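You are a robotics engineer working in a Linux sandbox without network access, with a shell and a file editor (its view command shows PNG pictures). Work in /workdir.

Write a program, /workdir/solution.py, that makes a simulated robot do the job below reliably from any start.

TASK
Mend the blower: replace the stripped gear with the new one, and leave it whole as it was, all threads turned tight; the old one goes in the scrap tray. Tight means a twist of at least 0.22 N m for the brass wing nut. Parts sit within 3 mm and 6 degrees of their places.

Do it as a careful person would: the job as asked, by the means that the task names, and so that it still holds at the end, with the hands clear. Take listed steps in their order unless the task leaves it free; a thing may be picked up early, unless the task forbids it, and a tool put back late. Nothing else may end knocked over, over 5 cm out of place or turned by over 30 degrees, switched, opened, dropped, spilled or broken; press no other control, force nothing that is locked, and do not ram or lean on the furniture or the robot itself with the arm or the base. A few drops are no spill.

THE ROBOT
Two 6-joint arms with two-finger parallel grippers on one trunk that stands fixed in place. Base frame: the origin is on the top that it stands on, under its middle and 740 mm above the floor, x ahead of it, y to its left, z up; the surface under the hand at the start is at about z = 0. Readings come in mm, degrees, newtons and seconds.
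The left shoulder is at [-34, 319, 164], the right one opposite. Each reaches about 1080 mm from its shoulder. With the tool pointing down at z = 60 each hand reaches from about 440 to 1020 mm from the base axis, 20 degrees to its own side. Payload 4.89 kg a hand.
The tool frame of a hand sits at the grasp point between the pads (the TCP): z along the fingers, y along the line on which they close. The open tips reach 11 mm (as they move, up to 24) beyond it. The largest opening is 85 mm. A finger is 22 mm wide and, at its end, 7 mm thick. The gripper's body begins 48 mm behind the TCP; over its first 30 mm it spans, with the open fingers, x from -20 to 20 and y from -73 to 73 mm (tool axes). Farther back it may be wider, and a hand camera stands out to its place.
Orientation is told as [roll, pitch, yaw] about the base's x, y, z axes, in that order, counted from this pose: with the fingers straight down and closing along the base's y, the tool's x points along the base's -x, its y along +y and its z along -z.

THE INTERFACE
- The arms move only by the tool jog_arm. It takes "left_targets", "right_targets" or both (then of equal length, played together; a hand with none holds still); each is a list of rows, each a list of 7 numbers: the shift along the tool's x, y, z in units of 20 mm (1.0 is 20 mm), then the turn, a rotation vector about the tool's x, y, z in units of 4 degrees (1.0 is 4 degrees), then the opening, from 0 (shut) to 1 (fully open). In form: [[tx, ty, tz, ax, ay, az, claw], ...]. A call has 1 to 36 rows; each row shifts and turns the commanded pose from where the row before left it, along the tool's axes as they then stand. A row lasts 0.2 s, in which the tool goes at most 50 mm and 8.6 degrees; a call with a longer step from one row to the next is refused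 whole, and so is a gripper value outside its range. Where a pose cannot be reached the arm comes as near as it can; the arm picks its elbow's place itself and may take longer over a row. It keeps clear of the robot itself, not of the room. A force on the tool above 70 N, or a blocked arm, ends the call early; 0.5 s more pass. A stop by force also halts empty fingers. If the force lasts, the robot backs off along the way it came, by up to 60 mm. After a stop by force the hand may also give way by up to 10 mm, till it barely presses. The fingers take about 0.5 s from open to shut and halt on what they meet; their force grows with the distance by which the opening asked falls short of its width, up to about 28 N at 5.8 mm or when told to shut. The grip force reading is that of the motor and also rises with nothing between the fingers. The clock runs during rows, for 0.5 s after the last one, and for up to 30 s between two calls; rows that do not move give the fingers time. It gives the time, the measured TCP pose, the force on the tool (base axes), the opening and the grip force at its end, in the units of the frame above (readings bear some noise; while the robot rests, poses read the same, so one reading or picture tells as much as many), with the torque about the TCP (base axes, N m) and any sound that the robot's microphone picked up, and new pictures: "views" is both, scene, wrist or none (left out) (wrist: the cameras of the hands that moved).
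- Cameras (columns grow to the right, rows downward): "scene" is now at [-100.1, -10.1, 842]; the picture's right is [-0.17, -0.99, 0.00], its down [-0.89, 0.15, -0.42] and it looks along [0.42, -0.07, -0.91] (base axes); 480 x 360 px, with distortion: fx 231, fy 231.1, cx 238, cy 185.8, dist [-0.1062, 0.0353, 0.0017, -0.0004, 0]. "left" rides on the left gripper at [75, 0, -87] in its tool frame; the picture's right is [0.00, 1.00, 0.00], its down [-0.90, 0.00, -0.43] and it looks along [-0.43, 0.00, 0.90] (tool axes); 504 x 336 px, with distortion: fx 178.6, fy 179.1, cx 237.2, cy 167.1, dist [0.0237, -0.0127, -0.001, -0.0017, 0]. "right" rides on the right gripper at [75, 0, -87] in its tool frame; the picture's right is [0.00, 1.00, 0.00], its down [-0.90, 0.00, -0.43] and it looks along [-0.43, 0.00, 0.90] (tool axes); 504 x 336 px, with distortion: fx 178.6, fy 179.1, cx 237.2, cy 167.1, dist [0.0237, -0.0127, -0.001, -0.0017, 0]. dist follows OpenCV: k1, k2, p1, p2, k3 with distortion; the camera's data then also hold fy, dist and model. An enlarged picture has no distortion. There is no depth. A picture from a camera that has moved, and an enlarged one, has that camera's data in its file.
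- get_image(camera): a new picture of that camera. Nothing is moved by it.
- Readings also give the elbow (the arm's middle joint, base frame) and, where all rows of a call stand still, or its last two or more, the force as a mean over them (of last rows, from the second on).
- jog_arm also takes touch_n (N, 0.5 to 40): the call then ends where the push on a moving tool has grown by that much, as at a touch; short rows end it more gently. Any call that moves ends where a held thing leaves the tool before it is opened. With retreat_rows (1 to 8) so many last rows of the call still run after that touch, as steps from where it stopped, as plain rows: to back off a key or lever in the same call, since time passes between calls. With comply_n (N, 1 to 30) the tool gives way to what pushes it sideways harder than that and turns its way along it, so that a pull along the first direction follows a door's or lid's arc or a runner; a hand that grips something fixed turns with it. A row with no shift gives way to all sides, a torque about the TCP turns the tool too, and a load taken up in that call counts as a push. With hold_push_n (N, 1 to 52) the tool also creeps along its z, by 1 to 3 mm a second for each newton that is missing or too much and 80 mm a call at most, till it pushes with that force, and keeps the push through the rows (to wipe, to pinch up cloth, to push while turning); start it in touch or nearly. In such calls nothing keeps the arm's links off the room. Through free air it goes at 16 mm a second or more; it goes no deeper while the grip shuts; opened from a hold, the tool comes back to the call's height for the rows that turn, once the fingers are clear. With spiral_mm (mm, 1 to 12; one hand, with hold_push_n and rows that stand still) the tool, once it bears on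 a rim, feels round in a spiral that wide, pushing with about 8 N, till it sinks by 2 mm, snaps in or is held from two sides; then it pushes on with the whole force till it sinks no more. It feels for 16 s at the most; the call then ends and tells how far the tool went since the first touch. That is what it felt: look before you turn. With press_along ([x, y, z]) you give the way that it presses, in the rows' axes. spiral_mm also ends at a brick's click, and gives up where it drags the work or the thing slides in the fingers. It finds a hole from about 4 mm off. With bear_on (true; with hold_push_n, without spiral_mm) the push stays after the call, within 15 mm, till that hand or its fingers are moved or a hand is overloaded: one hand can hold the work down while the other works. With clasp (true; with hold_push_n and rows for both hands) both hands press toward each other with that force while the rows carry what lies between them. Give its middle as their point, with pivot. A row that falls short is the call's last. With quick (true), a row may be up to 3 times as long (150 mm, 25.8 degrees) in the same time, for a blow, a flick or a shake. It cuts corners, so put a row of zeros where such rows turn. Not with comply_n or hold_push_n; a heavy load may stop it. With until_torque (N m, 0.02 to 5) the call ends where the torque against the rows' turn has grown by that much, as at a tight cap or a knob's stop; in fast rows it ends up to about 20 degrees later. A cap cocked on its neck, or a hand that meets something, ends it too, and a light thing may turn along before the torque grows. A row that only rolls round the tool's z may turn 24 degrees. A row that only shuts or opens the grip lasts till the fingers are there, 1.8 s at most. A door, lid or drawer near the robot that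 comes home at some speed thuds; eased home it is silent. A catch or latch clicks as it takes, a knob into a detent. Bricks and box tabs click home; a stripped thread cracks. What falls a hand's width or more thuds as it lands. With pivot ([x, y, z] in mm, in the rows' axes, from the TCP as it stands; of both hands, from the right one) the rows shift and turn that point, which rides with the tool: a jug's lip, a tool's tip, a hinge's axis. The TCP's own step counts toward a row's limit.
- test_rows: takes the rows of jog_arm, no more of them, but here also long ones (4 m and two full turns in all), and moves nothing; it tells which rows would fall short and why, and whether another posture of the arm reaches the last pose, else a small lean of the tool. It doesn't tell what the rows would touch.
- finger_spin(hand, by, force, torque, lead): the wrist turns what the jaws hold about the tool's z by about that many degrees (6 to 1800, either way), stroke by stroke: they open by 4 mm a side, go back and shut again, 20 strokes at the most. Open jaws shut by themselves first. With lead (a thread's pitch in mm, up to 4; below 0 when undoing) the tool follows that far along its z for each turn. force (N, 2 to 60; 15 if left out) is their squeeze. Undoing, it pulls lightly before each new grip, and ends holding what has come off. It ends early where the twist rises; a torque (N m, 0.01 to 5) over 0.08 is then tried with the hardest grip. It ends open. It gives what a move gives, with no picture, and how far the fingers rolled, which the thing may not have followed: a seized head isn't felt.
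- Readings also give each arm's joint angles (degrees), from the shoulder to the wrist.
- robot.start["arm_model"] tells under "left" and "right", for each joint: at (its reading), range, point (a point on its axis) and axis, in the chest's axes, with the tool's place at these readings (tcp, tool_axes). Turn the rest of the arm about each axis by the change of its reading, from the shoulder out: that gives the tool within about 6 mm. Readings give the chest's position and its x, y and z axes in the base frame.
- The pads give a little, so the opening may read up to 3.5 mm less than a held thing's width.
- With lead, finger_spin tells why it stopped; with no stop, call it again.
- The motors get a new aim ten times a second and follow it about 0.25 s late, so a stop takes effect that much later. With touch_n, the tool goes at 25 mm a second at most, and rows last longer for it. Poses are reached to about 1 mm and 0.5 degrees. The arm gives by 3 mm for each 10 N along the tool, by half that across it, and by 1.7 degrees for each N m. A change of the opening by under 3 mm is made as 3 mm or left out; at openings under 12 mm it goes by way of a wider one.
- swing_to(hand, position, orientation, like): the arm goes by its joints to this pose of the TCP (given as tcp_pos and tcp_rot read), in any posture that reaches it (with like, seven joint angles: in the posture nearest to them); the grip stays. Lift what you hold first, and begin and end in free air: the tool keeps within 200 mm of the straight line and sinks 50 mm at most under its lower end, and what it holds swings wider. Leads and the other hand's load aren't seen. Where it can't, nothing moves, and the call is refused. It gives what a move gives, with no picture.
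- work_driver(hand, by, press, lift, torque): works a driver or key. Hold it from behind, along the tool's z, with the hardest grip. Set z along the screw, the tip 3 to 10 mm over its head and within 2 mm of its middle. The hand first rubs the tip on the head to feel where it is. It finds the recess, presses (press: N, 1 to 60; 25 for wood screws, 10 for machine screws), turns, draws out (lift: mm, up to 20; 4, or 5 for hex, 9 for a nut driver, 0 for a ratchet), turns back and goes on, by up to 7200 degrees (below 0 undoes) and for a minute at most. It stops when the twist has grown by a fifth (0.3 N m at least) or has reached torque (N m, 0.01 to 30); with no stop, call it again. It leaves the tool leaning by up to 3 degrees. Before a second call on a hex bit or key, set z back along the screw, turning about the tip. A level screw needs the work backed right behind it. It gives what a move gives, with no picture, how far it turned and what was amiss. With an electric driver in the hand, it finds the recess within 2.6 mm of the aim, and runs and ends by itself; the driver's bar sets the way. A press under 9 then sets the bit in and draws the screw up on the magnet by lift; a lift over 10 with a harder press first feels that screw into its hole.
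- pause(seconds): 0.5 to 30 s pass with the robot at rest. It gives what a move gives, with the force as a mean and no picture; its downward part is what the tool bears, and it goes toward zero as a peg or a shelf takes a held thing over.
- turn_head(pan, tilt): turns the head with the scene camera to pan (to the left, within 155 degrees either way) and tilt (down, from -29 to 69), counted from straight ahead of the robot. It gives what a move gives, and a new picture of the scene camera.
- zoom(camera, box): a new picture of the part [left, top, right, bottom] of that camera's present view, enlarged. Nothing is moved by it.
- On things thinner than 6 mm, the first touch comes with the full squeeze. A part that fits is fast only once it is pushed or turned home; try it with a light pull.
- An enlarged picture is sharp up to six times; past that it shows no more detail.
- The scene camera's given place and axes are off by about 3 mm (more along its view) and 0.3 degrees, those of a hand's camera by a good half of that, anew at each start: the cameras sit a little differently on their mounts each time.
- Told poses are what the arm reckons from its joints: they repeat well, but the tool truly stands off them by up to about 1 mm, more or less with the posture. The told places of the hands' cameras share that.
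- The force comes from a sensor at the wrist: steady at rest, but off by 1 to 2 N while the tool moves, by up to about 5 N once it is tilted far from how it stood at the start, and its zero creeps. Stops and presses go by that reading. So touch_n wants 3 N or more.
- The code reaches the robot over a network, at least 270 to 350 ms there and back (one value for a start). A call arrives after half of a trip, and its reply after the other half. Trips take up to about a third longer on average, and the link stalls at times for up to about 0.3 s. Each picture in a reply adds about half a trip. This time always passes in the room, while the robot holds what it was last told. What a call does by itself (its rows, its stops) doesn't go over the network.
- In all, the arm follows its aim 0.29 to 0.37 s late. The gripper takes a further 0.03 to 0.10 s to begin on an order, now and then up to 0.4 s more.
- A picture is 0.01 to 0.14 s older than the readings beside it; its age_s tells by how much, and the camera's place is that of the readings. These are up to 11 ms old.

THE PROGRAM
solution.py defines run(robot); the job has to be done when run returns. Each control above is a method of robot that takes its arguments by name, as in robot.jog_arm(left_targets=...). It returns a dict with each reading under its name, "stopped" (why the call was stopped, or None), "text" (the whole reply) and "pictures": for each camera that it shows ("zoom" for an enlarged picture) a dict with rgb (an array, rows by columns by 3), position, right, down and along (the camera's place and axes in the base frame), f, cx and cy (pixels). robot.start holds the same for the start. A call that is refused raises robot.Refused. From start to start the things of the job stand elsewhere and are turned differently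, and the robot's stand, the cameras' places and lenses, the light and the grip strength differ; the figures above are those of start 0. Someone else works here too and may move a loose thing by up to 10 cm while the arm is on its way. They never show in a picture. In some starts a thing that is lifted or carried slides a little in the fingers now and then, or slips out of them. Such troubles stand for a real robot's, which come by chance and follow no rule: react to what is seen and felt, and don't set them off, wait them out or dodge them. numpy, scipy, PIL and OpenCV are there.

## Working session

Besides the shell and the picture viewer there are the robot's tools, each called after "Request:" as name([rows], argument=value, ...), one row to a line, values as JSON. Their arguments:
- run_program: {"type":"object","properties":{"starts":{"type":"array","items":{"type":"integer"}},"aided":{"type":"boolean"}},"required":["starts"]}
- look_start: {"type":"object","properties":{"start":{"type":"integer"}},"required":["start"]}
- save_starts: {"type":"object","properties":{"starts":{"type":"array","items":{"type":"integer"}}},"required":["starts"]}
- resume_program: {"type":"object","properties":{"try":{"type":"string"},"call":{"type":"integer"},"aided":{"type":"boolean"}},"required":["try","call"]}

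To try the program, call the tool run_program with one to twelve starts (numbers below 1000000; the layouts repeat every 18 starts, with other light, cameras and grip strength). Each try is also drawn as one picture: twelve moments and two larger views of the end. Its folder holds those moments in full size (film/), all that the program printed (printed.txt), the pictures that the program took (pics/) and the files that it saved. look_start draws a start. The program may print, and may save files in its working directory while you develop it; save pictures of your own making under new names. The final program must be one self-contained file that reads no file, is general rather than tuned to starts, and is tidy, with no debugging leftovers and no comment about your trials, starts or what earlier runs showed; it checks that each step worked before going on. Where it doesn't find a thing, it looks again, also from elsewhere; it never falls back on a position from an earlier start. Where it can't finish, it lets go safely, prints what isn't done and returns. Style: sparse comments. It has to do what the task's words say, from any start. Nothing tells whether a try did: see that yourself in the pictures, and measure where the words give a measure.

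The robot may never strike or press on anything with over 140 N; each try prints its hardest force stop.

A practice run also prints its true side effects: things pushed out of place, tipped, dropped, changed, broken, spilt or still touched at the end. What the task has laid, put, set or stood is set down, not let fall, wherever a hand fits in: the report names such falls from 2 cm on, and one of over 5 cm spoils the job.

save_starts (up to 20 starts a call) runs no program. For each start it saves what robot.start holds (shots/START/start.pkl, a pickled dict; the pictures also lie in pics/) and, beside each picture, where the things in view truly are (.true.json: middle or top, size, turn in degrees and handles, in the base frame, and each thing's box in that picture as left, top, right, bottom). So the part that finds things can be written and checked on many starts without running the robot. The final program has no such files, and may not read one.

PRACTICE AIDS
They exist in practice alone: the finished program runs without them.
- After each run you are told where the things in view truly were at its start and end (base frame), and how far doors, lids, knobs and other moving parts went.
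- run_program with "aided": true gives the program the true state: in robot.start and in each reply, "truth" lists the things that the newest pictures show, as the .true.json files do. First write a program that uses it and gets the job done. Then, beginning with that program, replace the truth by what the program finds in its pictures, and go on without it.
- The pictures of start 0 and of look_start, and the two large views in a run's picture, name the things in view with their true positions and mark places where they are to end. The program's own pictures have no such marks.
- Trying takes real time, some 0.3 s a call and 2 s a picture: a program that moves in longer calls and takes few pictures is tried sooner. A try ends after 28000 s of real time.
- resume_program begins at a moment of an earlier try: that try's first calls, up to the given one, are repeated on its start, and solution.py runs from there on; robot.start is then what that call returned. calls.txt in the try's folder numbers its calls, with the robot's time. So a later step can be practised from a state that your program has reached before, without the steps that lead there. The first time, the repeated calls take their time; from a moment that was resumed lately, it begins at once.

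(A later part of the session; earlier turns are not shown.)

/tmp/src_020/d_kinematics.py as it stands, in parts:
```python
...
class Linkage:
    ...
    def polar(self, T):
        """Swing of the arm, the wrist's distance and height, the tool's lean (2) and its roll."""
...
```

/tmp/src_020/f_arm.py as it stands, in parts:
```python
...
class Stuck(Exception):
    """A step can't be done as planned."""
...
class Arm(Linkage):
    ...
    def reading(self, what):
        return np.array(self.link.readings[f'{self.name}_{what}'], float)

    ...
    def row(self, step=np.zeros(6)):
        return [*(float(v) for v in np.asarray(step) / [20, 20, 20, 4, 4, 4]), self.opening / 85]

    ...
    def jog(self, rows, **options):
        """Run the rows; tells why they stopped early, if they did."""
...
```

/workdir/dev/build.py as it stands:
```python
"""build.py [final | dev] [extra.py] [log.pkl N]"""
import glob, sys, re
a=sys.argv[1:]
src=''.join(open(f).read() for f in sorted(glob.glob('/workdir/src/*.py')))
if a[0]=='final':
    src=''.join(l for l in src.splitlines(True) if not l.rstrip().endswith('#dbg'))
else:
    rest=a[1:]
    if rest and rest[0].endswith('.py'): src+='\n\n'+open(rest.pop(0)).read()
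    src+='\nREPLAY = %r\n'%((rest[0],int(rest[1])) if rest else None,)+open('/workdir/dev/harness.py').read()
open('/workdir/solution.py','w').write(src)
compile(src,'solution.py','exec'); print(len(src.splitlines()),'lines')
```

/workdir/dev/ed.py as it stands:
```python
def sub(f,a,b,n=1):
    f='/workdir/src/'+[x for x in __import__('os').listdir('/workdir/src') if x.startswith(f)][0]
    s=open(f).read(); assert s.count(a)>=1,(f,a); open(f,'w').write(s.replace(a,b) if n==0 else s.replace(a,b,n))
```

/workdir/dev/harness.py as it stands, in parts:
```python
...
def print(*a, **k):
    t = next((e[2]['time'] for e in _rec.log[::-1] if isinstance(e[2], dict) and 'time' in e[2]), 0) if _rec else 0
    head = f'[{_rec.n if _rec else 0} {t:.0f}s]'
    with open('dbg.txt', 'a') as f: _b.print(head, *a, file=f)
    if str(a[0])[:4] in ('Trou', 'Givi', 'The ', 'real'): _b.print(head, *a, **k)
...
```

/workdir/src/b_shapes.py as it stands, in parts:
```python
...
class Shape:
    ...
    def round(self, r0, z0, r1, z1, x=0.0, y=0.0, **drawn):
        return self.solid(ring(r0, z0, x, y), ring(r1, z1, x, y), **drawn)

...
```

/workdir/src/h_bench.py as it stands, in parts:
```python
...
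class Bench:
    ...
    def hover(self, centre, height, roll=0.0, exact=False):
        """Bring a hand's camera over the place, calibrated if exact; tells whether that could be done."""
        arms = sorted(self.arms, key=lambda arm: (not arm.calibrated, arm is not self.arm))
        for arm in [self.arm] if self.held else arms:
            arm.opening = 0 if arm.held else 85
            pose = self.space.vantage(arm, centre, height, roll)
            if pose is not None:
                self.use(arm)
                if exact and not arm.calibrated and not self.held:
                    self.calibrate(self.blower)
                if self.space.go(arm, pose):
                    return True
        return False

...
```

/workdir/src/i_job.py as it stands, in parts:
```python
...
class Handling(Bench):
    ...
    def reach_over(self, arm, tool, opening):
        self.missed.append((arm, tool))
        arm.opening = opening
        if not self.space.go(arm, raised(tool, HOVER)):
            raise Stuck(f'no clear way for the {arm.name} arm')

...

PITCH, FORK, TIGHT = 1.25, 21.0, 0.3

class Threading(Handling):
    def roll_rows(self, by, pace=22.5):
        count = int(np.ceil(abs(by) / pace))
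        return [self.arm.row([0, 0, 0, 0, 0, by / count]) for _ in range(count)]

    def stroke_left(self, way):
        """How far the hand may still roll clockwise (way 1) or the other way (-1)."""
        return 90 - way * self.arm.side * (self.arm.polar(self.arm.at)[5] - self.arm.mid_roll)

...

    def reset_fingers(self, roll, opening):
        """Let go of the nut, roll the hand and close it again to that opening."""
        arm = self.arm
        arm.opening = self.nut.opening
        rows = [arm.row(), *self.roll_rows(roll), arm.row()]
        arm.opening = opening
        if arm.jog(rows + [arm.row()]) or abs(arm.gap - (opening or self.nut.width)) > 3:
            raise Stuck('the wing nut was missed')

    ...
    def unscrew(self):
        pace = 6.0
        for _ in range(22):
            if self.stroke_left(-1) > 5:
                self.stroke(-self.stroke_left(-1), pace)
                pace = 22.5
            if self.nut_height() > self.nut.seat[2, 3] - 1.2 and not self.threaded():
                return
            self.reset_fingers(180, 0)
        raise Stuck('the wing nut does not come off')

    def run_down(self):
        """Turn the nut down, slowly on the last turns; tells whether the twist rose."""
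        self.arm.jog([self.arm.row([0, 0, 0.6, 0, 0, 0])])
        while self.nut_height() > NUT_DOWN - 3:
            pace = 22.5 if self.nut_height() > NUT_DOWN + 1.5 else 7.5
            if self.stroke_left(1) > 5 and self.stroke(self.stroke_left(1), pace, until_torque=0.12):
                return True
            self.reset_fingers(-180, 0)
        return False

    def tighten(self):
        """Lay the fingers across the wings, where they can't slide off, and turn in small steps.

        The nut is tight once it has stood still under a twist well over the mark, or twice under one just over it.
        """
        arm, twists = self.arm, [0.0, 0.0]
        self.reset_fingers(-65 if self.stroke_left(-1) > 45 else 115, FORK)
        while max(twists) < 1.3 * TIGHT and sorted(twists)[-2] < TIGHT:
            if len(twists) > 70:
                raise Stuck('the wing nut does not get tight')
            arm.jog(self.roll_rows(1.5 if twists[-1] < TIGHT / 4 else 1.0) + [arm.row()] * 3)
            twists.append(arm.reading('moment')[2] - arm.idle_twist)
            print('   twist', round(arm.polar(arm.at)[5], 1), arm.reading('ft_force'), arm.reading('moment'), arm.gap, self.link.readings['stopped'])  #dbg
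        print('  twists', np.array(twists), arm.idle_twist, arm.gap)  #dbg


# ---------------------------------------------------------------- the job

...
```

```bash
cd /workdir; python - <<'E'
import sys,re; sys.path.insert(0,'/workdir/dev')
from ed import sub
s=open('src/i_job.py').read()
a=s.index('    def tighten(self):'); b=s.index('# ---------------------------------------------------------------- the job')
s=s[:a]+'''    def tighten(self):
        """Shut the fingers on the hub, so that they bear on the wings' faces, and turn till the twist stays high."""
        arm, twists = self.arm, [0.0]
        self.regrip(-80 if self.stroke_left(-1) > 55 else 100, HUB)
        while min(twists[-2:]) < TIGHT:
            if len(twists) > 32:
                raise Stuck('the wing nut does not get tight')
            arm.jog(self.roll_rows(3 if twists[-1] < TIGHT else 1) + [arm.row()] * 3)
            twists.append(arm.reading('moment')[2] - arm.idle_twist)
            print('   twist', round(arm.polar(arm.at)[5], 1), arm.reading('ft_force'), arm.reading('moment'), arm.gap, self.link.readings['stopped'])  #dbg
        print('  twists', np.array(twists), arm.idle_twist, arm.gap)  #dbg


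'''+s[b:]
open('src/i_job.py','w').write(s)
sub('i_','PITCH, FORK, TIGHT = 1.25, 21.0, 0.3','PITCH, HUB = 1.25, 17.5\nTIGHT = 0.45  # N m; well over the 0.22 asked for, as friction and noise add to the reading')
sub('i_','''    def reset_fingers(self, roll, opening):
        """Let go of the nut, roll the hand and close it again to that opening."""''','''    def regrip(self, roll, width):
        """Let go of the nut, roll the hand and take the nut again, where it has that width."""''')
sub('i_','''        arm.opening = opening
        if arm.jog(rows + [arm.row()]) or abs(arm.gap - (opening or self.nut.width)) > 3:''','''        arm.opening = 0
        if arm.jog(rows + [arm.row()]) or abs(arm.gap - width) > 3:''')
sub('i_','self.reset_fingers(180, 0)','self.regrip(180, self.nut.width)')
sub('i_','self.reset_fingers(-180, 0)','self.regrip(-180, self.nut.width)')
E
grep -n "reset_fingers\|FORK" src/*; for s in 232 222; do grep -a " stroke" runs/020_start$s/dbg.txt | tail -1 | cut -c1-60; cp runs/020_start$s/log.pkl /tmp/l$s.pkl; done; python dev/build.py dev /tmp/l232.pkl 230
```

```text
[230 555s]   stroke 180 [0.  0.4 0.7] [-0.05 -0.02 -0.14] [ 
[249 611s]   stroke 180 [-0.4  0.1  0.2] [-0.01 -0.04 -0.09]
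2124 lines
```

Request:
resume_program(try="020_start232", call=230)

```text
start 232: the program ran to its end; ended at 667 s after 48 calls; force stops 0; side effects: none; picture: runs/025_start232/film.png
truly, at the start (base frame, mm): blower housing middle [191.0, -200.0, 58.0], turned -35.0 degrees; new gear middle [364.0, -338.0, 13.0], turned -76.0 degrees; crank wheel middle [250.0, -248.0, 97.0], turned -35.0 degrees; gear cover middle [219.0, -227.0, 92.0], turned -35.0 degrees; hand crank middle [285.0, -273.0, 153.0], turned -35.0 degrees; brass wing nut middle [203.0, -215.0, 113.0], turned -35.0 degrees; scrap tray top [272.0, 75.0, 4.0], turned -147.0 degrees; leaflet middle [591.0, -277.0, 133.0], turned -105.0 degrees
truly, at the end (base frame, mm): blower housing middle [191.0, -200.0, 58.0], turned -35.0 degrees; new gear middle [203.0, -215.0, 67.0], turned -35.0 degrees; crank wheel middle [250.0, -249.0, 97.0], turned -35.0 degrees; gear cover middle [219.0, -228.0, 92.0], turned -35.0 degrees; hand crank middle [285.0, -273.0, 153.0], turned -35.0 degrees; brass wing nut middle [203.0, -215.0, 112.0], turned -67.0 degrees; stripped gear middle [253.0, 64.0, 17.0], turned -47.0 degrees; scrap tray top [272.0, 75.0, 4.0], turned -147.0 degrees
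[276 660s] The blower is mended.
[278 666s] real 338 cpu 34
```

```bash
cd /workdir; sed -n '/^\[230 /,$p' runs/025_start232/dbg.txt | cut -c1-210 | head -40; python dev/build.py dev /tmp/l222.pkl 249
```

```text
[230 555s]   stroke 180 [0.  0.4 0.7] [-0.05 -0.02 -0.14] [ 203.  -214.7  129.7] 41.6 stopped in row 24 (left hand): the torque grew by the amount asked; the commanded pose is now the measured one
[232 586s]    twist 7.0 [-3.   0.7  3.5] [-0.05  0.09  0.  ] 16.7 None
[233 588s]    twist 3.8 [-3.1 -2.7  3. ] [-0.09  0.1  -0.05] 16.3 None
[234 590s]    twist 1.1 [-3.4 -2.   3.4] [-0.11  0.07  0.02] 16.0 None
[235 591s]    twist -1.9 [-3.2 -2.5  2.5] [-0.13  0.1   0.09] 16.0 None
[236 593s]    twist -5.0 [-3.4 -2.2  2.6] [-0.12  0.08  0.1 ] 16.0 None
[237 595s]    twist -7.7 [-3.5 -1.9  4.8] [-0.09  0.09  0.13] 16.0 None
[238 597s]    twist -10.7 [-3.8 -2.   5.2] [-0.02  0.08  0.17] 16.0 None
[239 598s]    twist -13.7 [-2.9 -2.   5.1] [-0.01  0.24  0.23] 16.0 None
[240 600s]    twist -16.4 [-4.2 -2.3  5.2] [-0.07  0.01  0.24] 16.0 None
[241 602s]    twist -19.4 [-3.3 -3.   3.5] [-0.12  0.05  0.38] 16.0 None
[242 604s]    twist -22.3 [-4.4 -1.3  6.4] [0.07 0.17 0.35] 16.3 None
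[243 605s]    twist -25.2 [-2.9 -2.7  4.7] [0.1  0.27 0.5 ] 16.3 None
[244 607s]    twist -26.2 [-2.9 -3.2  3.4] [-0.22  0.11  0.45] 16.3 None
[245 609s]    twist -28.9 [-3.4 -2.7  3.6] [-0.34 -0.06  0.55] 16.7 None
[246 610s]    twist -29.9 [-4.6 -1.3  5.4] [-0.16 -0.03  0.53] 16.7 None
[246 610s]   twists [ 0.   -0.02 -0.07  0.    0.07  0.08  0.11  0.15  0.21  0.22  0.36  0.33  0.48  0.43  0.53  0.51] 0.02 16.7
[249 615s]   sight blower [ 0.   -0.02 -0.13  0.08  0.04  0.03] 0.48
[250 615s]   on blower wing nut [  0.12   0.3   -7.96  -1.13  -1.58 -32.2 ] 0.6
[250 615s] choose crank blower ('left', 0, 0, 0)
[251 615s]   go left [363. -58. 113.] [ 43. 570. 190.   1.   5.  14.] 2 214
[253 622s]   sight crank [ 0.1  -0.27  0.07  0.01 -0.02  0.04] 0.63
[257 629s]   sight crank [ 0.05  0.23  0.11  0.   -0.06 -0.03] 0.5
[260 635s]   gripped crank 19.9 [0.2 0.4 1.5] [-0.01  0.07  0.01] [ 0.2   0.23 -0.79 -0.34  0.27  0.17]
[262 637s]   held crank [ 0.25 -0.34  0.5   0.15 -0.25 -0.1 ] 0.69 0 0 0 19.9
[263 637s]   go left [ 250. -249.  237.] [ 63. 683. 315.   0.   0.  28.] 2 237
[265 641s]   held crank [ 0.42  0.06 -0.62  0.   -0.14  0.41] 0.5 5 -5 8 19.9
[266 641s]   sight blower [-0.14  0.24  0.28  0.06 -0.03 -0.09] 0.53
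[272 656s]   lowered crank 0.16 [0.7 0.4 1.6] [-0.05  0.13  0.01] [-0.14  0.04 -0.16 -0.07 -0.12  0.37]
[275 660s]   sight blower [-0.53  0.21 -0.19  0.03  0.04 -0.12] 0.54
[276 660s]   on blower crank [0.2  0.31 0.32 0.07 1.97 0.01] 0.69
[276 660s] The blower is mended.
[277 660s]   go left [ 36. 255. 685.] [ 45. 100. 763.  -0.   0.  -0.] 2 685
[278 666s] real 338 cpu 34
2124 lines
```

Request:
resume_program(try="020_start222", call=249)

```text
start 222: the program ran to its end; ended at 738 s after 49 calls; force stops 0; side effects: none; picture: runs/026_start222/film.png
truly, at the start (base frame, mm): blower housing middle [483.0, 159.0, 58.0], turned -150.0 degrees; new gear middle [166.0, -286.0, 13.0], turned -100.0 degrees; crank wheel middle [414.0, 127.0, 97.0], turned -150.0 degrees; gear cover middle [447.0, 145.0, 92.0], turned -150.0 degrees; hand crank middle [377.0, 106.0, 153.0], turned -150.0 degrees; brass wing nut middle [464.0, 155.0, 113.0], turned -150.0 degrees; scrap tray top [327.0, 420.0, 4.0], turned -90.0 degrees; scrap tray middle [327.0, 420.0, 12.0], turned -90.0 degrees; leaflet middle [630.0, -259.0, 133.0], turned -92.0 degrees
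truly, at the end (base frame, mm): blower housing middle [483.0, 159.0, 58.0], turned -151.0 degrees; crank wheel middle [414.0, 127.0, 97.0], turned -150.0 degrees; gear cover middle [447.0, 146.0, 92.0], turned -150.0 degrees; hand crank middle [377.0, 105.0, 153.0], turned -150.0 degrees; brass wing nut middle [464.0, 155.0, 112.0], turned -1.0 degrees; stripped gear middle [327.0, 398.0, 17.0], turned 170.0 degrees; scrap tray top [327.0, 420.0, 4.0], turned -90.0 degrees
[296 732s] The blower is mended.
[298 738s] real 420 cpu 41
```

```bash
cd /workdir; sed -n '/^\[249 /,$p' runs/026_start222/dbg.txt | cut -c1-210 | head -40
```

```text
[249 611s]   stroke 180 [-0.4  0.1  0.2] [-0.01 -0.04 -0.09] [464.  155.5 129.3] 41.6 stopped in row 21 (left hand): the torque grew by the amount asked; the commanded pose is now the measured one
[251 646s]    twist 27.3 [-0.4 -0.5  1.9] [ 0.07 -0.05 -0.05] 17.3 None
[252 648s]    twist 24.1 [-0.8 -0.6  3.9] [ 0.12 -0.01 -0.07] 16.7 None
[253 650s]    twist 21.1 [-0.3 -0.4  3.6] [ 0.09  0.02 -0.04] 16.5 None
[254 652s]    twist 18.0 [-1.2  0.   6. ] [0.06 0.02 0.07] 15.9 None
[255 654s]    twist 15.2 [-1.5 -0.1  5.4] [ 0.06 -0.01  0.1 ] 15.9 None
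[256 655s]    twist 12.3 [-1.3 -0.3  5.1] [0.08 0.01 0.14] 15.9 None
[257 657s]    twist 9.5 [-1.5  0.1  5.8] [ 0.06 -0.01  0.14] 15.9 None
[258 659s]    twist 6.7 [-1.5 -0.1  5.4] [0.07 0.01 0.19] 15.9 None
[259 661s]    twist 3.4 [-0.9  0.5  5.3] [-0.1   0.14  0.25] 15.9 None
[260 663s]    twist 0.6 [-0.7  0.   5.5] [-0.03  0.2   0.32] 15.9 None
[261 665s]    twist -2.2 [ 0.1 -0.5  3.7] [0.09 0.01 0.39] 15.9 None
[262 666s]    twist -5.2 [ 0.  -0.1  3.8] [ 0.   -0.01  0.48] 15.9 None
[263 668s]    twist -6.2 [-1.1 -0.1  4.5] [ 0.04 -0.15  0.39] 15.9 None
[264 670s]    twist -8.9 [-1.   0.2  5.5] [-0.03  0.23  0.51] 15.9 None
[265 672s]    twist -9.9 [ 0.6 -0.4  3.3] [-0.01  0.03  0.58] 15.9 None
[265 672s]   twists [ 0.   -0.05 -0.07 -0.04  0.07  0.1   0.14  0.14  0.19  0.25  0.32  0.39  0.48  0.39  0.51  0.58] 0.0 15.9
[268 676s]   sight blower [-0.21 -0.21  0.08 -0.06 -0.02 -0.08] 0.47
[269 676s]   on blower wing nut [ -0.58   0.88  -8.69   1.04   1.56 -30.93] 0.62
[269 676s] choose crank blower ('left', 180, 0, 4)
[270 676s]   go left [459. -59. 113.] [ 40. 605. 190.  -5.  -2.  69.] 2 215
[272 683s]   sight crank [ 0.92  0.08  0.32 -0.02  0.03 -0.02] 0.44
[275 690s]   sight crank [-0.21 -0.02  0.18 -0.    0.06 -0.01] 0.49
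[279 698s]   gripped crank 20.0 [-0.4 -0.3  1.2] [ 0.09 -0.06  0.  ] [-0.35 -0.04 -0.21 -0.32 -0.31 -0.31]
[281 701s]   held crank [ 0.96  0.18 -1.34  0.44  1.67  0.27] 0.59 0 0 0 20.0
[282 701s]   go left [415. 127. 236.] [ 23. 440. 314.  -2.  -1.  54.] 2 236
[284 705s]   held crank [-0.    0.6   0.07  0.04  0.01 -0.44] 0.48 5 -5 8 20.0
[285 705s]   sight blower [-0.02 -0.06 -0.21  0.05 -0.03 -0.13] 0.69
[288 716s]   lowered crank 16.23 [-2.2 -1.2 -0.1] [0.04 0.01 0.02] [ -0.26  -0.29 -16.23   0.19   0.25   0.13]
[289 717s]   push 0 {} [-5.8 -3.4  6.9] None
[290 719s]   lowered crank 14.73 [-2.  -1.2 -1.5] [ 0.09 -0.07  0.02] [  0.16   0.04 -14.74  -0.01   0.35   0.13]
[291 726s]   push 0 {'spiral_mm': 3} [ 1.8  0.8 -0.3] stopped in row 3 (left hand): it sank and bears again, or is held from two sides; the commanded pose is now the measured one
[292 728s]   lowered crank 1.33 [ 0.7 -0.1  0.6] [ 0.07 -0.06  0.01] [ 1.93  0.13 -1.38  0.19 -0.65  0.12]
[295 732s]   sight blower [-0.25  0.24  0.09  0.    0.04 -0.04] 0.49
[296 732s]   on blower crank [ 0.6   0.15  1.45 -0.54  2.08 -0.25] 0.55
[296 732s] The blower is mended.
[297 732s]   go left [ 36. 255. 685.] [ 45. 100. 763.  -0.   0.  -0.] 2 685
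[298 738s] real 420 cpu 41
```

```bash
cd /workdir; python dev/build.py final; python dev/lint.py; cp solution.py /tmp/final_027.py; rm -rf /tmp/src_027; cp -r src /tmp/src_027; sed -n '/the wing nut$/,/^class Job/p' solution.py
```

```text
2044 lines
longest line 122 over 125: 0
["print(f'Trouble: {trouble}.')", "print('The blower is mended.')", 'print(f\'Giving up, as {trouble}. Not done: {", ".join(step[0] for step in steps)}.\')', "print(f'The hands are not parked, as {trouble}.')"]
# ---------------------------------------------------------------- the wing nut

PITCH, HUB = 1.25, 17.5
TIGHT = 0.45  # N m; well over the 0.22 asked for, as friction and noise add to the reading


class Threading(Handling):
    def roll_rows(self, by, pace=22.5):
        count = int(np.ceil(abs(by) / pace))
        return [self.arm.row([0, 0, 0, 0, 0, by / count]) for _ in range(count)]

    def stroke_left(self, way):
        """How far the hand may still roll clockwise (way 1) or the other way (-1)."""
        return 90 - way * self.arm.side * (self.arm.polar(self.arm.at)[5] - self.arm.mid_roll)

    def stroke(self, by, pace, **options):
        """Turn the nut, following the thread; tells whether that ended early."""
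        arm = self.arm
        rows = self.roll_rows(by, pace)
        rows.insert(len(rows) // 2, arm.row([0, 0, PITCH * by / 360, 0, 0, 0]))
        stopped = arm.jog(rows + [arm.row()], **options)
        if abs(arm.gap - self.nut.width) > 2:
            raise Stuck('the wing nut has turned in the fingers')
        return bool(stopped)

    def regrip(self, roll, width):
        """Let go of the nut, roll the hand and take the nut again, where it has that width."""
        arm = self.arm
        arm.opening = self.nut.opening
        rows = [arm.row(), *self.roll_rows(roll), arm.row()]
        arm.opening = 0
        if arm.jog(rows + [arm.row()]) or abs(arm.gap - width) > 3:
            raise Stuck('the wing nut was missed')

    def threaded(self):
        """Whether the nut holds against a light pull."""
        arm = self.arm
        before = arm.rest()
        arm.jog([arm.row([0, 0, -2.5, 0, 0, 0])] + [arm.row()] * 4)
        pull = (before - arm.reading('ft_force'))[2]
        arm.jog([arm.row([0, 0, 2.5, 0, 0, 0]), arm.row()])
        return pull > 2.8

    def nut_height(self):
        return (inv(self.blower.pose) @ self.arm.at @ self.arm.hold)[2, 3]

    def unscrew(self):
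        pace = 6.0
        for _ in range(22):
            if self.stroke_left(-1) > 5:
                self.stroke(-self.stroke_left(-1), pace)
                pace = 22.5
            if self.nut_height() > self.nut.seat[2, 3] - 1.2 and not self.threaded():
                return
            self.regrip(180, self.nut.width)
        raise Stuck('the wing nut does not come off')

    def run_down(self):
        """Turn the nut down, slowly on the last turns; tells whether the twist rose."""
        self.arm.jog([self.arm.row([0, 0, 0.6, 0, 0, 0])])
        while self.nut_height() > NUT_DOWN - 3:
            pace = 22.5 if self.nut_height() > NUT_DOWN + 1.5 else 7.5
            if self.stroke_left(1) > 5 and self.stroke(self.stroke_left(1), pace, until_torque=0.12):
                return True
            self.regrip(-180, self.nut.width)
        return False

    def tighten(self):
        """Shut the fingers on the hub, so that they bear on the wings' faces, and turn till the twist stays high."""
        arm, twists = self.arm, [0.0]
        self.regrip(-80 if self.stroke_left(-1) > 55 else 100, HUB)
        while min(twists[-2:]) < TIGHT:
            if len(twists) > 32:
                raise Stuck('the wing nut does not get tight')
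            arm.jog(self.roll_rows(3 if twists[-1] < TIGHT else 1) + [arm.row()] * 3)
            twists.append(arm.reading('moment')[2] - arm.idle_twist)


# ---------------------------------------------------------------- the job

class Job(Threading, Righting):
```

Request:
run_program(starts=[246,247,248,249,250,251,252,253,254,255,256,257])

```text
start 246: the program ran to its end; ended at 670 s after 290 calls; force stops 0; side effects: none; picture: runs/027_start246/film.png
truly, at the start (base frame, mm): blower housing middle [202.0, -135.0, 58.0], turned -55.0 degrees; new gear middle [296.0, -378.0, 13.0], turned -104.0 degrees; crank wheel middle [240.0, -201.0, 97.0], turned -55.0 degrees; gear cover middle [218.0, -170.0, 92.0], turned -55.0 degrees; hand crank middle [265.0, -236.0, 153.0], turned -55.0 degrees; brass wing nut middle [207.0, -154.0, 113.0], turned -55.0 degrees; scrap tray top [277.0, 270.0, 4.0], turned -90.0 degrees; leaflet middle [522.0, -412.0, 133.0], turned -82.0 degrees
truly, at the end (base frame, mm): blower housing middle [202.0, -135.0, 58.0], turned -55.0 degrees; new gear middle [206.0, -154.0, 67.0], turned -93.0 degrees; crank wheel middle [240.0, -201.0, 97.0], turned -55.0 degrees; gear cover middle [218.0, -171.0, 92.0], turned -54.0 degrees; hand crank middle [265.0, -236.0, 153.0], turned -55.0 degrees; brass wing nut middle [207.0, -154.0, 112.0], turned -86.0 degrees; stripped gear middle [276.0, 249.0, 17.0], turned -30.0 degrees; scrap tray top [277.0, 270.0, 4.0], turned -90.0 degrees
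The blower is mended.

start 247: the program ran to its end; ended at 1139 s after 489 calls; force stops 0; side effects: none; picture: runs/027_start247/film.png
truly, at the start (base frame, mm): blower housing middle [275.0, 140.0, 58.0], turned -118.0 degrees; new gear middle [168.0, -340.0, 13.0], turned -97.0 degrees; crank wheel middle [233.0, 77.0, 97.0], turned -118.0 degrees; gear cover middle [251.0, 110.0, 92.0], turned -118.0 degrees; hand crank middle [213.0, 39.0, 153.0], turned -118.0 degrees; brass wing nut middle [260.0, 127.0, 113.0], turned -118.0 degrees; scrap tray top [277.0, 420.0, 4.0], turned -90.0 degrees; leaflet middle [621.0, -185.0, 133.0], turned -91.0 degrees
truly, at the end (base frame, mm): blower housing middle [275.0, 141.0, 58.0], turned -118.0 degrees; crank wheel middle [233.0, 77.0, 97.0], turned -117.0 degrees; gear cover middle [250.0, 110.0, 92.0], turned -118.0 degrees; hand crank middle [213.0, 38.0, 153.0], turned -117.0 degrees; brass wing nut middle [260.0, 128.0, 112.0], turned -151.0 degrees; stripped gear middle [277.0, 399.0, 17.0], turned -110.0 degrees; scrap tray top [277.0, 420.0, 4.0], turned -90.0 degrees
Trouble: the new gear has slipped out.
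Trouble: the cover does not go on.
Trouble: the cover does not go on.
Trouble: the wing nut has slipped out.
Trouble: the wing nut is not where it was.
Trouble: the crank does not sit in its place.
The blower is mended.

start 248: the program ran to its end; ended at 700 s after 301 calls; force stops 0; side effects: none; picture: runs/027_start248/film.png
truly, at the start (base frame, mm): blower housing middle [182.0, -194.0, 58.0], turned -36.0 degrees; new gear middle [292.0, -302.0, 13.0], turned -85.0 degrees; crank wheel middle [239.0, -244.0, 97.0], turned -36.0 degrees; gear cover middle [209.0, -222.0, 92.0], turned -36.0 degrees; hand crank middle [274.0, -269.0, 153.0], turned -36.0 degrees; brass wing nut middle [193.0, -210.0, 113.0], turned -36.0 degrees; scrap tray top [277.0, 370.0, 4.0], turned -90.0 degrees; leaflet middle [556.0, -351.0, 133.0], turned -102.0 degrees
truly, at the end (base frame, mm): blower housing middle [182.0, -194.0, 58.0], turned -36.0 degrees; new gear middle [193.0, -210.0, 67.0], turned 80.0 degrees; crank wheel middle [239.0, -244.0, 97.0], turned -36.0 degrees; gear cover middle [209.0, -222.0, 92.0], turned -37.0 degrees; hand crank middle [274.0, -269.0, 153.0], turned -36.0 degrees; brass wing nut middle [193.0, -210.0, 112.0], turned 101.0 degrees; stripped gear middle [276.0, 347.0, 17.0], turned 50.0 degrees; scrap tray top [277.0, 370.0, 4.0], turned -90.0 degrees
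The blower is mended.

start 249: the program ran to its end; ended at 701 s after 286 calls; force stops 0; side effects: none; picture: runs/027_start249/film.png
truly, at the start (base frame, mm): blower housing middle [235.0, -116.0, 58.0], turned -49.0 degrees; new gear middle [285.0, -354.0, 13.0], turned -90.0 degrees; crank wheel middle [280.0, -177.0, 97.0], turned -47.0 degrees; gear cover middle [255.0, -149.0, 92.0], turned -49.0 degrees; hand crank middle [309.0, -209.0, 153.0], turned -47.0 degrees; brass wing nut middle [242.0, -134.0, 113.0], turned -49.0 degrees; scrap tray top [296.0, 132.0, 4.0], turned 180.0 degrees; leaflet middle [622.0, -238.0, 133.0], turned -93.0 degrees; scrap tray middle [296.0, 132.0, 12.0], turned 180.0 degrees
truly, at the end (base frame, mm): blower housing middle [235.0, -116.0, 58.0], turned -49.0 degrees; new gear middle [242.0, -134.0, 67.0], turned -87.0 degrees; crank wheel middle [280.0, -178.0, 97.0], turned -48.0 degrees; gear cover middle [255.0, -149.0, 92.0], turned -49.0 degrees; hand crank middle [309.0, -210.0, 153.0], turned -48.0 degrees; brass wing nut middle [242.0, -134.0, 112.0], turned 98.0 degrees; stripped gear middle [274.0, 134.0, 17.0], turned -40.0 degrees; scrap tray top [296.0, 132.0, 4.0], turned 180.0 degrees
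The blower is mended.

start 250: the program ran to its end; ended at 650 s after 296 calls; force stops 0; side effects: none; picture: runs/027_start250/film.png
truly, at the start (base frame, mm): blower housing middle [191.0, -200.0, 58.0], turned -35.0 degrees; new gear middle [364.0, -338.0, 13.0], turned -76.0 degrees; crank wheel middle [250.0, -248.0, 97.0], turned -35.0 degrees; gear cover middle [219.0, -227.0, 92.0], turned -35.0 degrees; hand crank middle [285.0, -273.0, 153.0], turned -35.0 degrees; brass wing nut middle [203.0, -216.0, 113.0], turned -35.0 degrees; scrap tray top [272.0, 75.0, 4.0], turned -147.0 degrees; leaflet middle [591.0, -277.0, 133.0], turned -106.0 degrees
truly, at the end (base frame, mm): blower housing middle [191.0, -200.0, 58.0], turned -35.0 degrees; new gear middle [202.0, -215.0, 67.0], turned -34.0 degrees; crank wheel middle [250.0, -248.0, 97.0], turned -35.0 degrees; gear cover middle [219.0, -226.0, 92.0], turned -35.0 degrees; hand crank middle [285.0, -273.0, 153.0], turned -35.0 degrees; brass wing nut middle [203.0, -215.0, 112.0], turned -66.0 degrees; stripped gear middle [251.0, 68.0, 17.0], turned -47.0 degrees; scrap tray top [272.0, 75.0, 4.0], turned -147.0 degrees
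The blower is mended.

start 251: the program ran to its end; ended at 851 s after 333 calls; force stops 0; side effects: none; picture: runs/027_start251/film.png
truly, at the start (base frame, mm): blower housing middle [214.0, -70.0, 58.0], turned -38.0 degrees; new gear middle [394.0, -208.0, 13.0], turned -60.0 degrees; crank wheel middle [270.0, -122.0, 97.0], turned -38.0 degrees; gear cover middle [240.0, -99.0, 92.0], turned -38.0 degrees; hand crank middle [304.0, -148.0, 153.0], turned -38.0 degrees; brass wing nut middle [224.0, -87.0, 113.0], turned -38.0 degrees; scrap tray top [14.0, 173.0, 4.0], turned 28.0 degrees; leaflet middle [496.0, 47.0, 133.0], turned -41.0 degrees
truly, at the end (base frame, mm): blower housing middle [214.0, -70.0, 58.0], turned -38.0 degrees; fan pinion middle [194.0, -64.0, 67.0], turned -38.0 degrees; new gear middle [224.0, -86.0, 67.0], turned -17.0 degrees; crank wheel middle [270.0, -121.0, 97.0], turned -37.0 degrees; gear cover middle [240.0, -99.0, 92.0], turned -37.0 degrees; hand crank middle [304.0, -147.0, 153.0], turned -37.0 degrees; brass wing nut middle [224.0, -86.0, 112.0], turned -69.0 degrees; stripped gear middle [-5.0, 163.0, 17.0], turned -86.0 degrees; scrap tray top [14.0, 173.0, 4.0], turned 28.0 degrees
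Trouble: the cover has slipped out.
Trouble: the stripped gear has slipped out.
The blower is mended.

start 252: the program ran to its end; ended at 645 s after 291 calls; force stops 0; side effects: none; picture: runs/027_start252/film.png
truly, at the start (base frame, mm): blower housing middle [225.0, -198.0, 58.0], turned -84.0 degrees; new gear middle [290.0, -424.0, 13.0], turned -108.0 degrees; crank wheel middle [226.0, -274.0, 97.0], turned -84.0 degrees; gear cover middle [222.0, -237.0, 92.0], turned -84.0 degrees; hand crank middle [230.0, -317.0, 153.0], turned -84.0 degrees; brass wing nut middle [221.0, -217.0, 113.0], turned -84.0 degrees; scrap tray top [327.0, 320.0, 4.0], turned -90.0 degrees; leaflet middle [598.0, -369.0, 133.0], turned -86.0 degrees
truly, at the end (base frame, mm): blower housing middle [225.0, -198.0, 58.0], turned -84.0 degrees; new gear middle [220.0, -217.0, 67.0], turned -64.0 degrees; crank wheel middle [226.0, -274.0, 97.0], turned -84.0 degrees; gear cover middle [223.0, -237.0, 92.0], turned -85.0 degrees; hand crank middle [230.0, -317.0, 153.0], turned -84.0 degrees; brass wing nut middle [220.0, -217.0, 112.0], turned -120.0 degrees; stripped gear middle [327.0, 320.0, 17.0], turned 10.0 degrees; scrap tray top [327.0, 320.0, 4.0], turned -90.0 degrees
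The blower is mended.

start 253: the program ran to its end; ended at 696 s after 290 calls; force stops 0; side effects: none; picture: runs/027_start253/film.png
truly, at the start (base frame, mm): blower housing middle [307.0, -86.0, 58.0], turned -46.0 degrees; new gear middle [419.0, -315.0, 13.0], turned -43.0 degrees; crank wheel middle [355.0, -145.0, 97.0], turned -46.0 degrees; gear cover middle [329.0, -118.0, 92.0], turned -46.0 degrees; hand crank middle [385.0, -176.0, 153.0], turned -46.0 degrees; brass wing nut middle [315.0, -103.0, 113.0], turned -46.0 degrees; scrap tray top [108.0, 77.0, 4.0], turned -48.0 degrees; leaflet middle [581.0, -25.0, 133.0], turned -41.0 degrees
truly, at the end (base frame, mm): blower housing middle [307.0, -86.0, 58.0], turned -46.0 degrees; new gear middle [315.0, -103.0, 67.0], turned -46.0 degrees; crank wheel middle [355.0, -145.0, 97.0], turned -46.0 degrees; gear cover middle [329.0, -118.0, 92.0], turned -46.0 degrees; hand crank middle [385.0, -176.0, 153.0], turned -46.0 degrees; brass wing nut middle [315.0, -103.0, 112.0], turned -79.0 degrees; stripped gear middle [94.0, 94.0, 17.0], turned -109.0 degrees; scrap tray top [108.0, 77.0, 4.0], turned -48.0 degrees
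The blower is mended.

start 254: the program ran to its end; ended at 991 s after 393 calls; force stops 0; side effects: none; picture: runs/027_start254/film.png
truly, at the start (base frame, mm): blower housing middle [378.0, 157.0, 58.0], turned -143.0 degrees; new gear middle [259.0, -270.0, 13.0], turned -100.0 degrees; crank wheel middle [313.0, 117.0, 97.0], turned -143.0 degrees; gear cover middle [343.0, 140.0, 92.0], turned -143.0 degrees; hand crank middle [278.0, 92.0, 153.0], turned -143.0 degrees; brass wing nut middle [359.0, 152.0, 113.0], turned -143.0 degrees; scrap tray top [327.0, 420.0, 4.0], turned -90.0 degrees; scrap tray middle [327.0, 420.0, 12.0], turned -90.0 degrees
truly, at the end (base frame, mm): blower housing middle [378.0, 157.0, 58.0], turned -143.0 degrees; new gear middle [359.0, 152.0, 67.0], turned -63.0 degrees; crank wheel middle [313.0, 117.0, 97.0], turned -142.0 degrees; gear cover middle [343.0, 140.0, 92.0], turned -143.0 degrees; hand crank middle [280.0, 90.0, 153.0], turned -142.0 degrees; brass wing nut middle [359.0, 152.0, 112.0], turned -175.0 degrees; stripped gear middle [328.0, 397.0, 17.0], turned -110.0 degrees; scrap tray top [327.0, 420.0, 4.0], turned -90.0 degrees
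Trouble: the new gear has slipped out.
Trouble: the cover has slipped out.
Trouble: the crank does not go on.
The blower is mended.

start 255: the program ran to its end; ended at 709 s after 304 calls; force stops 0; side effects: none; picture: runs/027_start255/film.png
truly, at the start (base frame, mm): blower housing middle [179.0, 20.0, 58.0], turned -87.0 degrees; gear cover middle [175.0, -18.0, 92.0], turned -87.0 degrees; hand crank middle [179.0, -99.0, 153.0], turned -87.0 degrees; brass wing nut middle [174.0, 2.0, 113.0], turned -87.0 degrees; scrap tray top [227.0, 320.0, 4.0], turned -90.0 degrees; leaflet middle [437.0, -381.0, 133.0], turned -93.0 degrees
truly, at the end (base frame, mm): blower housing middle [179.0, 21.0, 58.0], turned -87.0 degrees; crank wheel middle [177.0, -55.0, 97.0], turned -87.0 degrees; gear cover middle [175.0, -17.0, 92.0], turned -87.0 degrees; hand crank middle [179.0, -98.0, 153.0], turned -87.0 degrees; brass wing nut middle [174.0, 2.0, 112.0], turned -123.0 degrees; stripped gear middle [226.0, 298.0, 17.0], turned -110.0 degrees; scrap tray top [227.0, 320.0, 4.0], turned -90.0 degrees
The blower is mended.

start 256: the program ran to its end; ended at 711 s after 306 calls; force stops 0; side effects: none; picture: runs/027_start256/film.png
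truly, at the start (base frame, mm): blower housing middle [328.0, 147.0, 58.0], turned -144.0 degrees; new gear middle [214.0, -368.0, 13.0], turned -89.0 degrees; gear cover middle [293.0, 130.0, 92.0], turned -144.0 degrees; hand crank middle [228.0, 83.0, 153.0], turned -144.0 degrees; brass wing nut middle [310.0, 142.0, 113.0], turned -144.0 degrees; scrap tray top [327.0, 420.0, 4.0], turned -90.0 degrees; leaflet middle [645.0, -163.0, 133.0], turned -94.0 degrees; scrap tray middle [327.0, 420.0, 12.0], turned -90.0 degrees
truly, at the end (base frame, mm): blower housing middle [328.0, 147.0, 58.0], turned -144.0 degrees; crank wheel middle [263.0, 109.0, 97.0], turned -144.0 degrees; gear cover middle [294.0, 131.0, 92.0], turned -144.0 degrees; hand crank middle [228.0, 83.0, 153.0], turned -144.0 degrees; brass wing nut middle [310.0, 142.0, 112.0], turned -175.0 degrees; stripped gear middle [327.0, 419.0, 17.0], turned -110.0 degrees; scrap tray top [327.0, 420.0, 4.0], turned -90.0 degrees
The blower is mended.

start 257: the program ran to its end; ended at 685 s after 305 calls; force stops 0; side effects: none; picture: runs/027_start257/film.png
truly, at the start (base frame, mm): blower housing middle [207.0, 125.0, 58.0], turned -67.0 degrees; new gear middle [272.0, -359.0, 13.0], turned -93.0 degrees; gear cover middle [216.0, 87.0, 92.0], turned -67.0 degrees; hand crank middle [248.0, 13.0, 153.0], turned -67.0 degrees; brass wing nut middle [208.0, 105.0, 113.0], turned -67.0 degrees; scrap tray top [277.0, 370.0, 4.0], turned -90.0 degrees; leaflet middle [575.0, -353.0, 133.0], turned -94.0 degrees
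truly, at the end (base frame, mm): blower housing middle [207.0, 125.0, 58.0], turned -67.0 degrees; crank wheel middle [231.0, 52.0, 97.0], turned -67.0 degrees; gear cover middle [216.0, 87.0, 92.0], turned -67.0 degrees; hand crank middle [248.0, 13.0, 153.0], turned -67.0 degrees; brass wing nut middle [208.0, 106.0, 112.0], turned -102.0 degrees; stripped gear middle [280.0, 392.0, 17.0], turned -110.0 degrees; scrap tray top [277.0, 370.0, 4.0], turned -90.0 degrees
The blower is mended.
```

```bash
cd /workdir; ls; cmp solution.py /tmp/final_027.py && echo same; ls runs | tail -20; wc -l src/*.py
```

```text
dev
pics
runs
shots
solution.py
src
start0
same
023_start241
023_start242
023_start243
023_start244
023_start245
024_start220
025_start232
026_start222
027_start246
027_start247
027_start248
027_start249
027_start250
027_start251
027_start252
027_start253
027_start254
027_start255
027_start256
027_start257
    79 src/a_geometry.py
   133 src/b_shapes.py
   201 src/c_parts.py
    85 src/d_kinematics.py
   211 src/e_vision.py
    78 src/e_wtable.py
   154 src/f_arm.py
   156 src/g_space.py
   373 src/h_bench.py
   600 src/i_job.py
  2070 total
```

```bash
cd /workdir; ls runs/027_start254 runs/027_start247; cat runs/027_start254/printed.txt; echo; cat runs/027_start247/printed.txt
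```

```text
runs/027_start247:
calls.txt
film
film.png
pics
printed.txt
solution.py

runs/027_start254:
calls.txt
film
film.png
pics
printed.txt
solution.py
Trouble: the new gear has slipped out.
Trouble: the cover has slipped out.
Trouble: the crank does not go on.
The blower is mended.

Trouble: the new gear has slipped out.
Trouble: the cover does not go on.
Trouble: the cover does not go on.
Trouble: the wing nut has slipped out.
Trouble: the wing nut is not where it was.
Trouble: the crank does not sit in its place.
The blower is mended.
```

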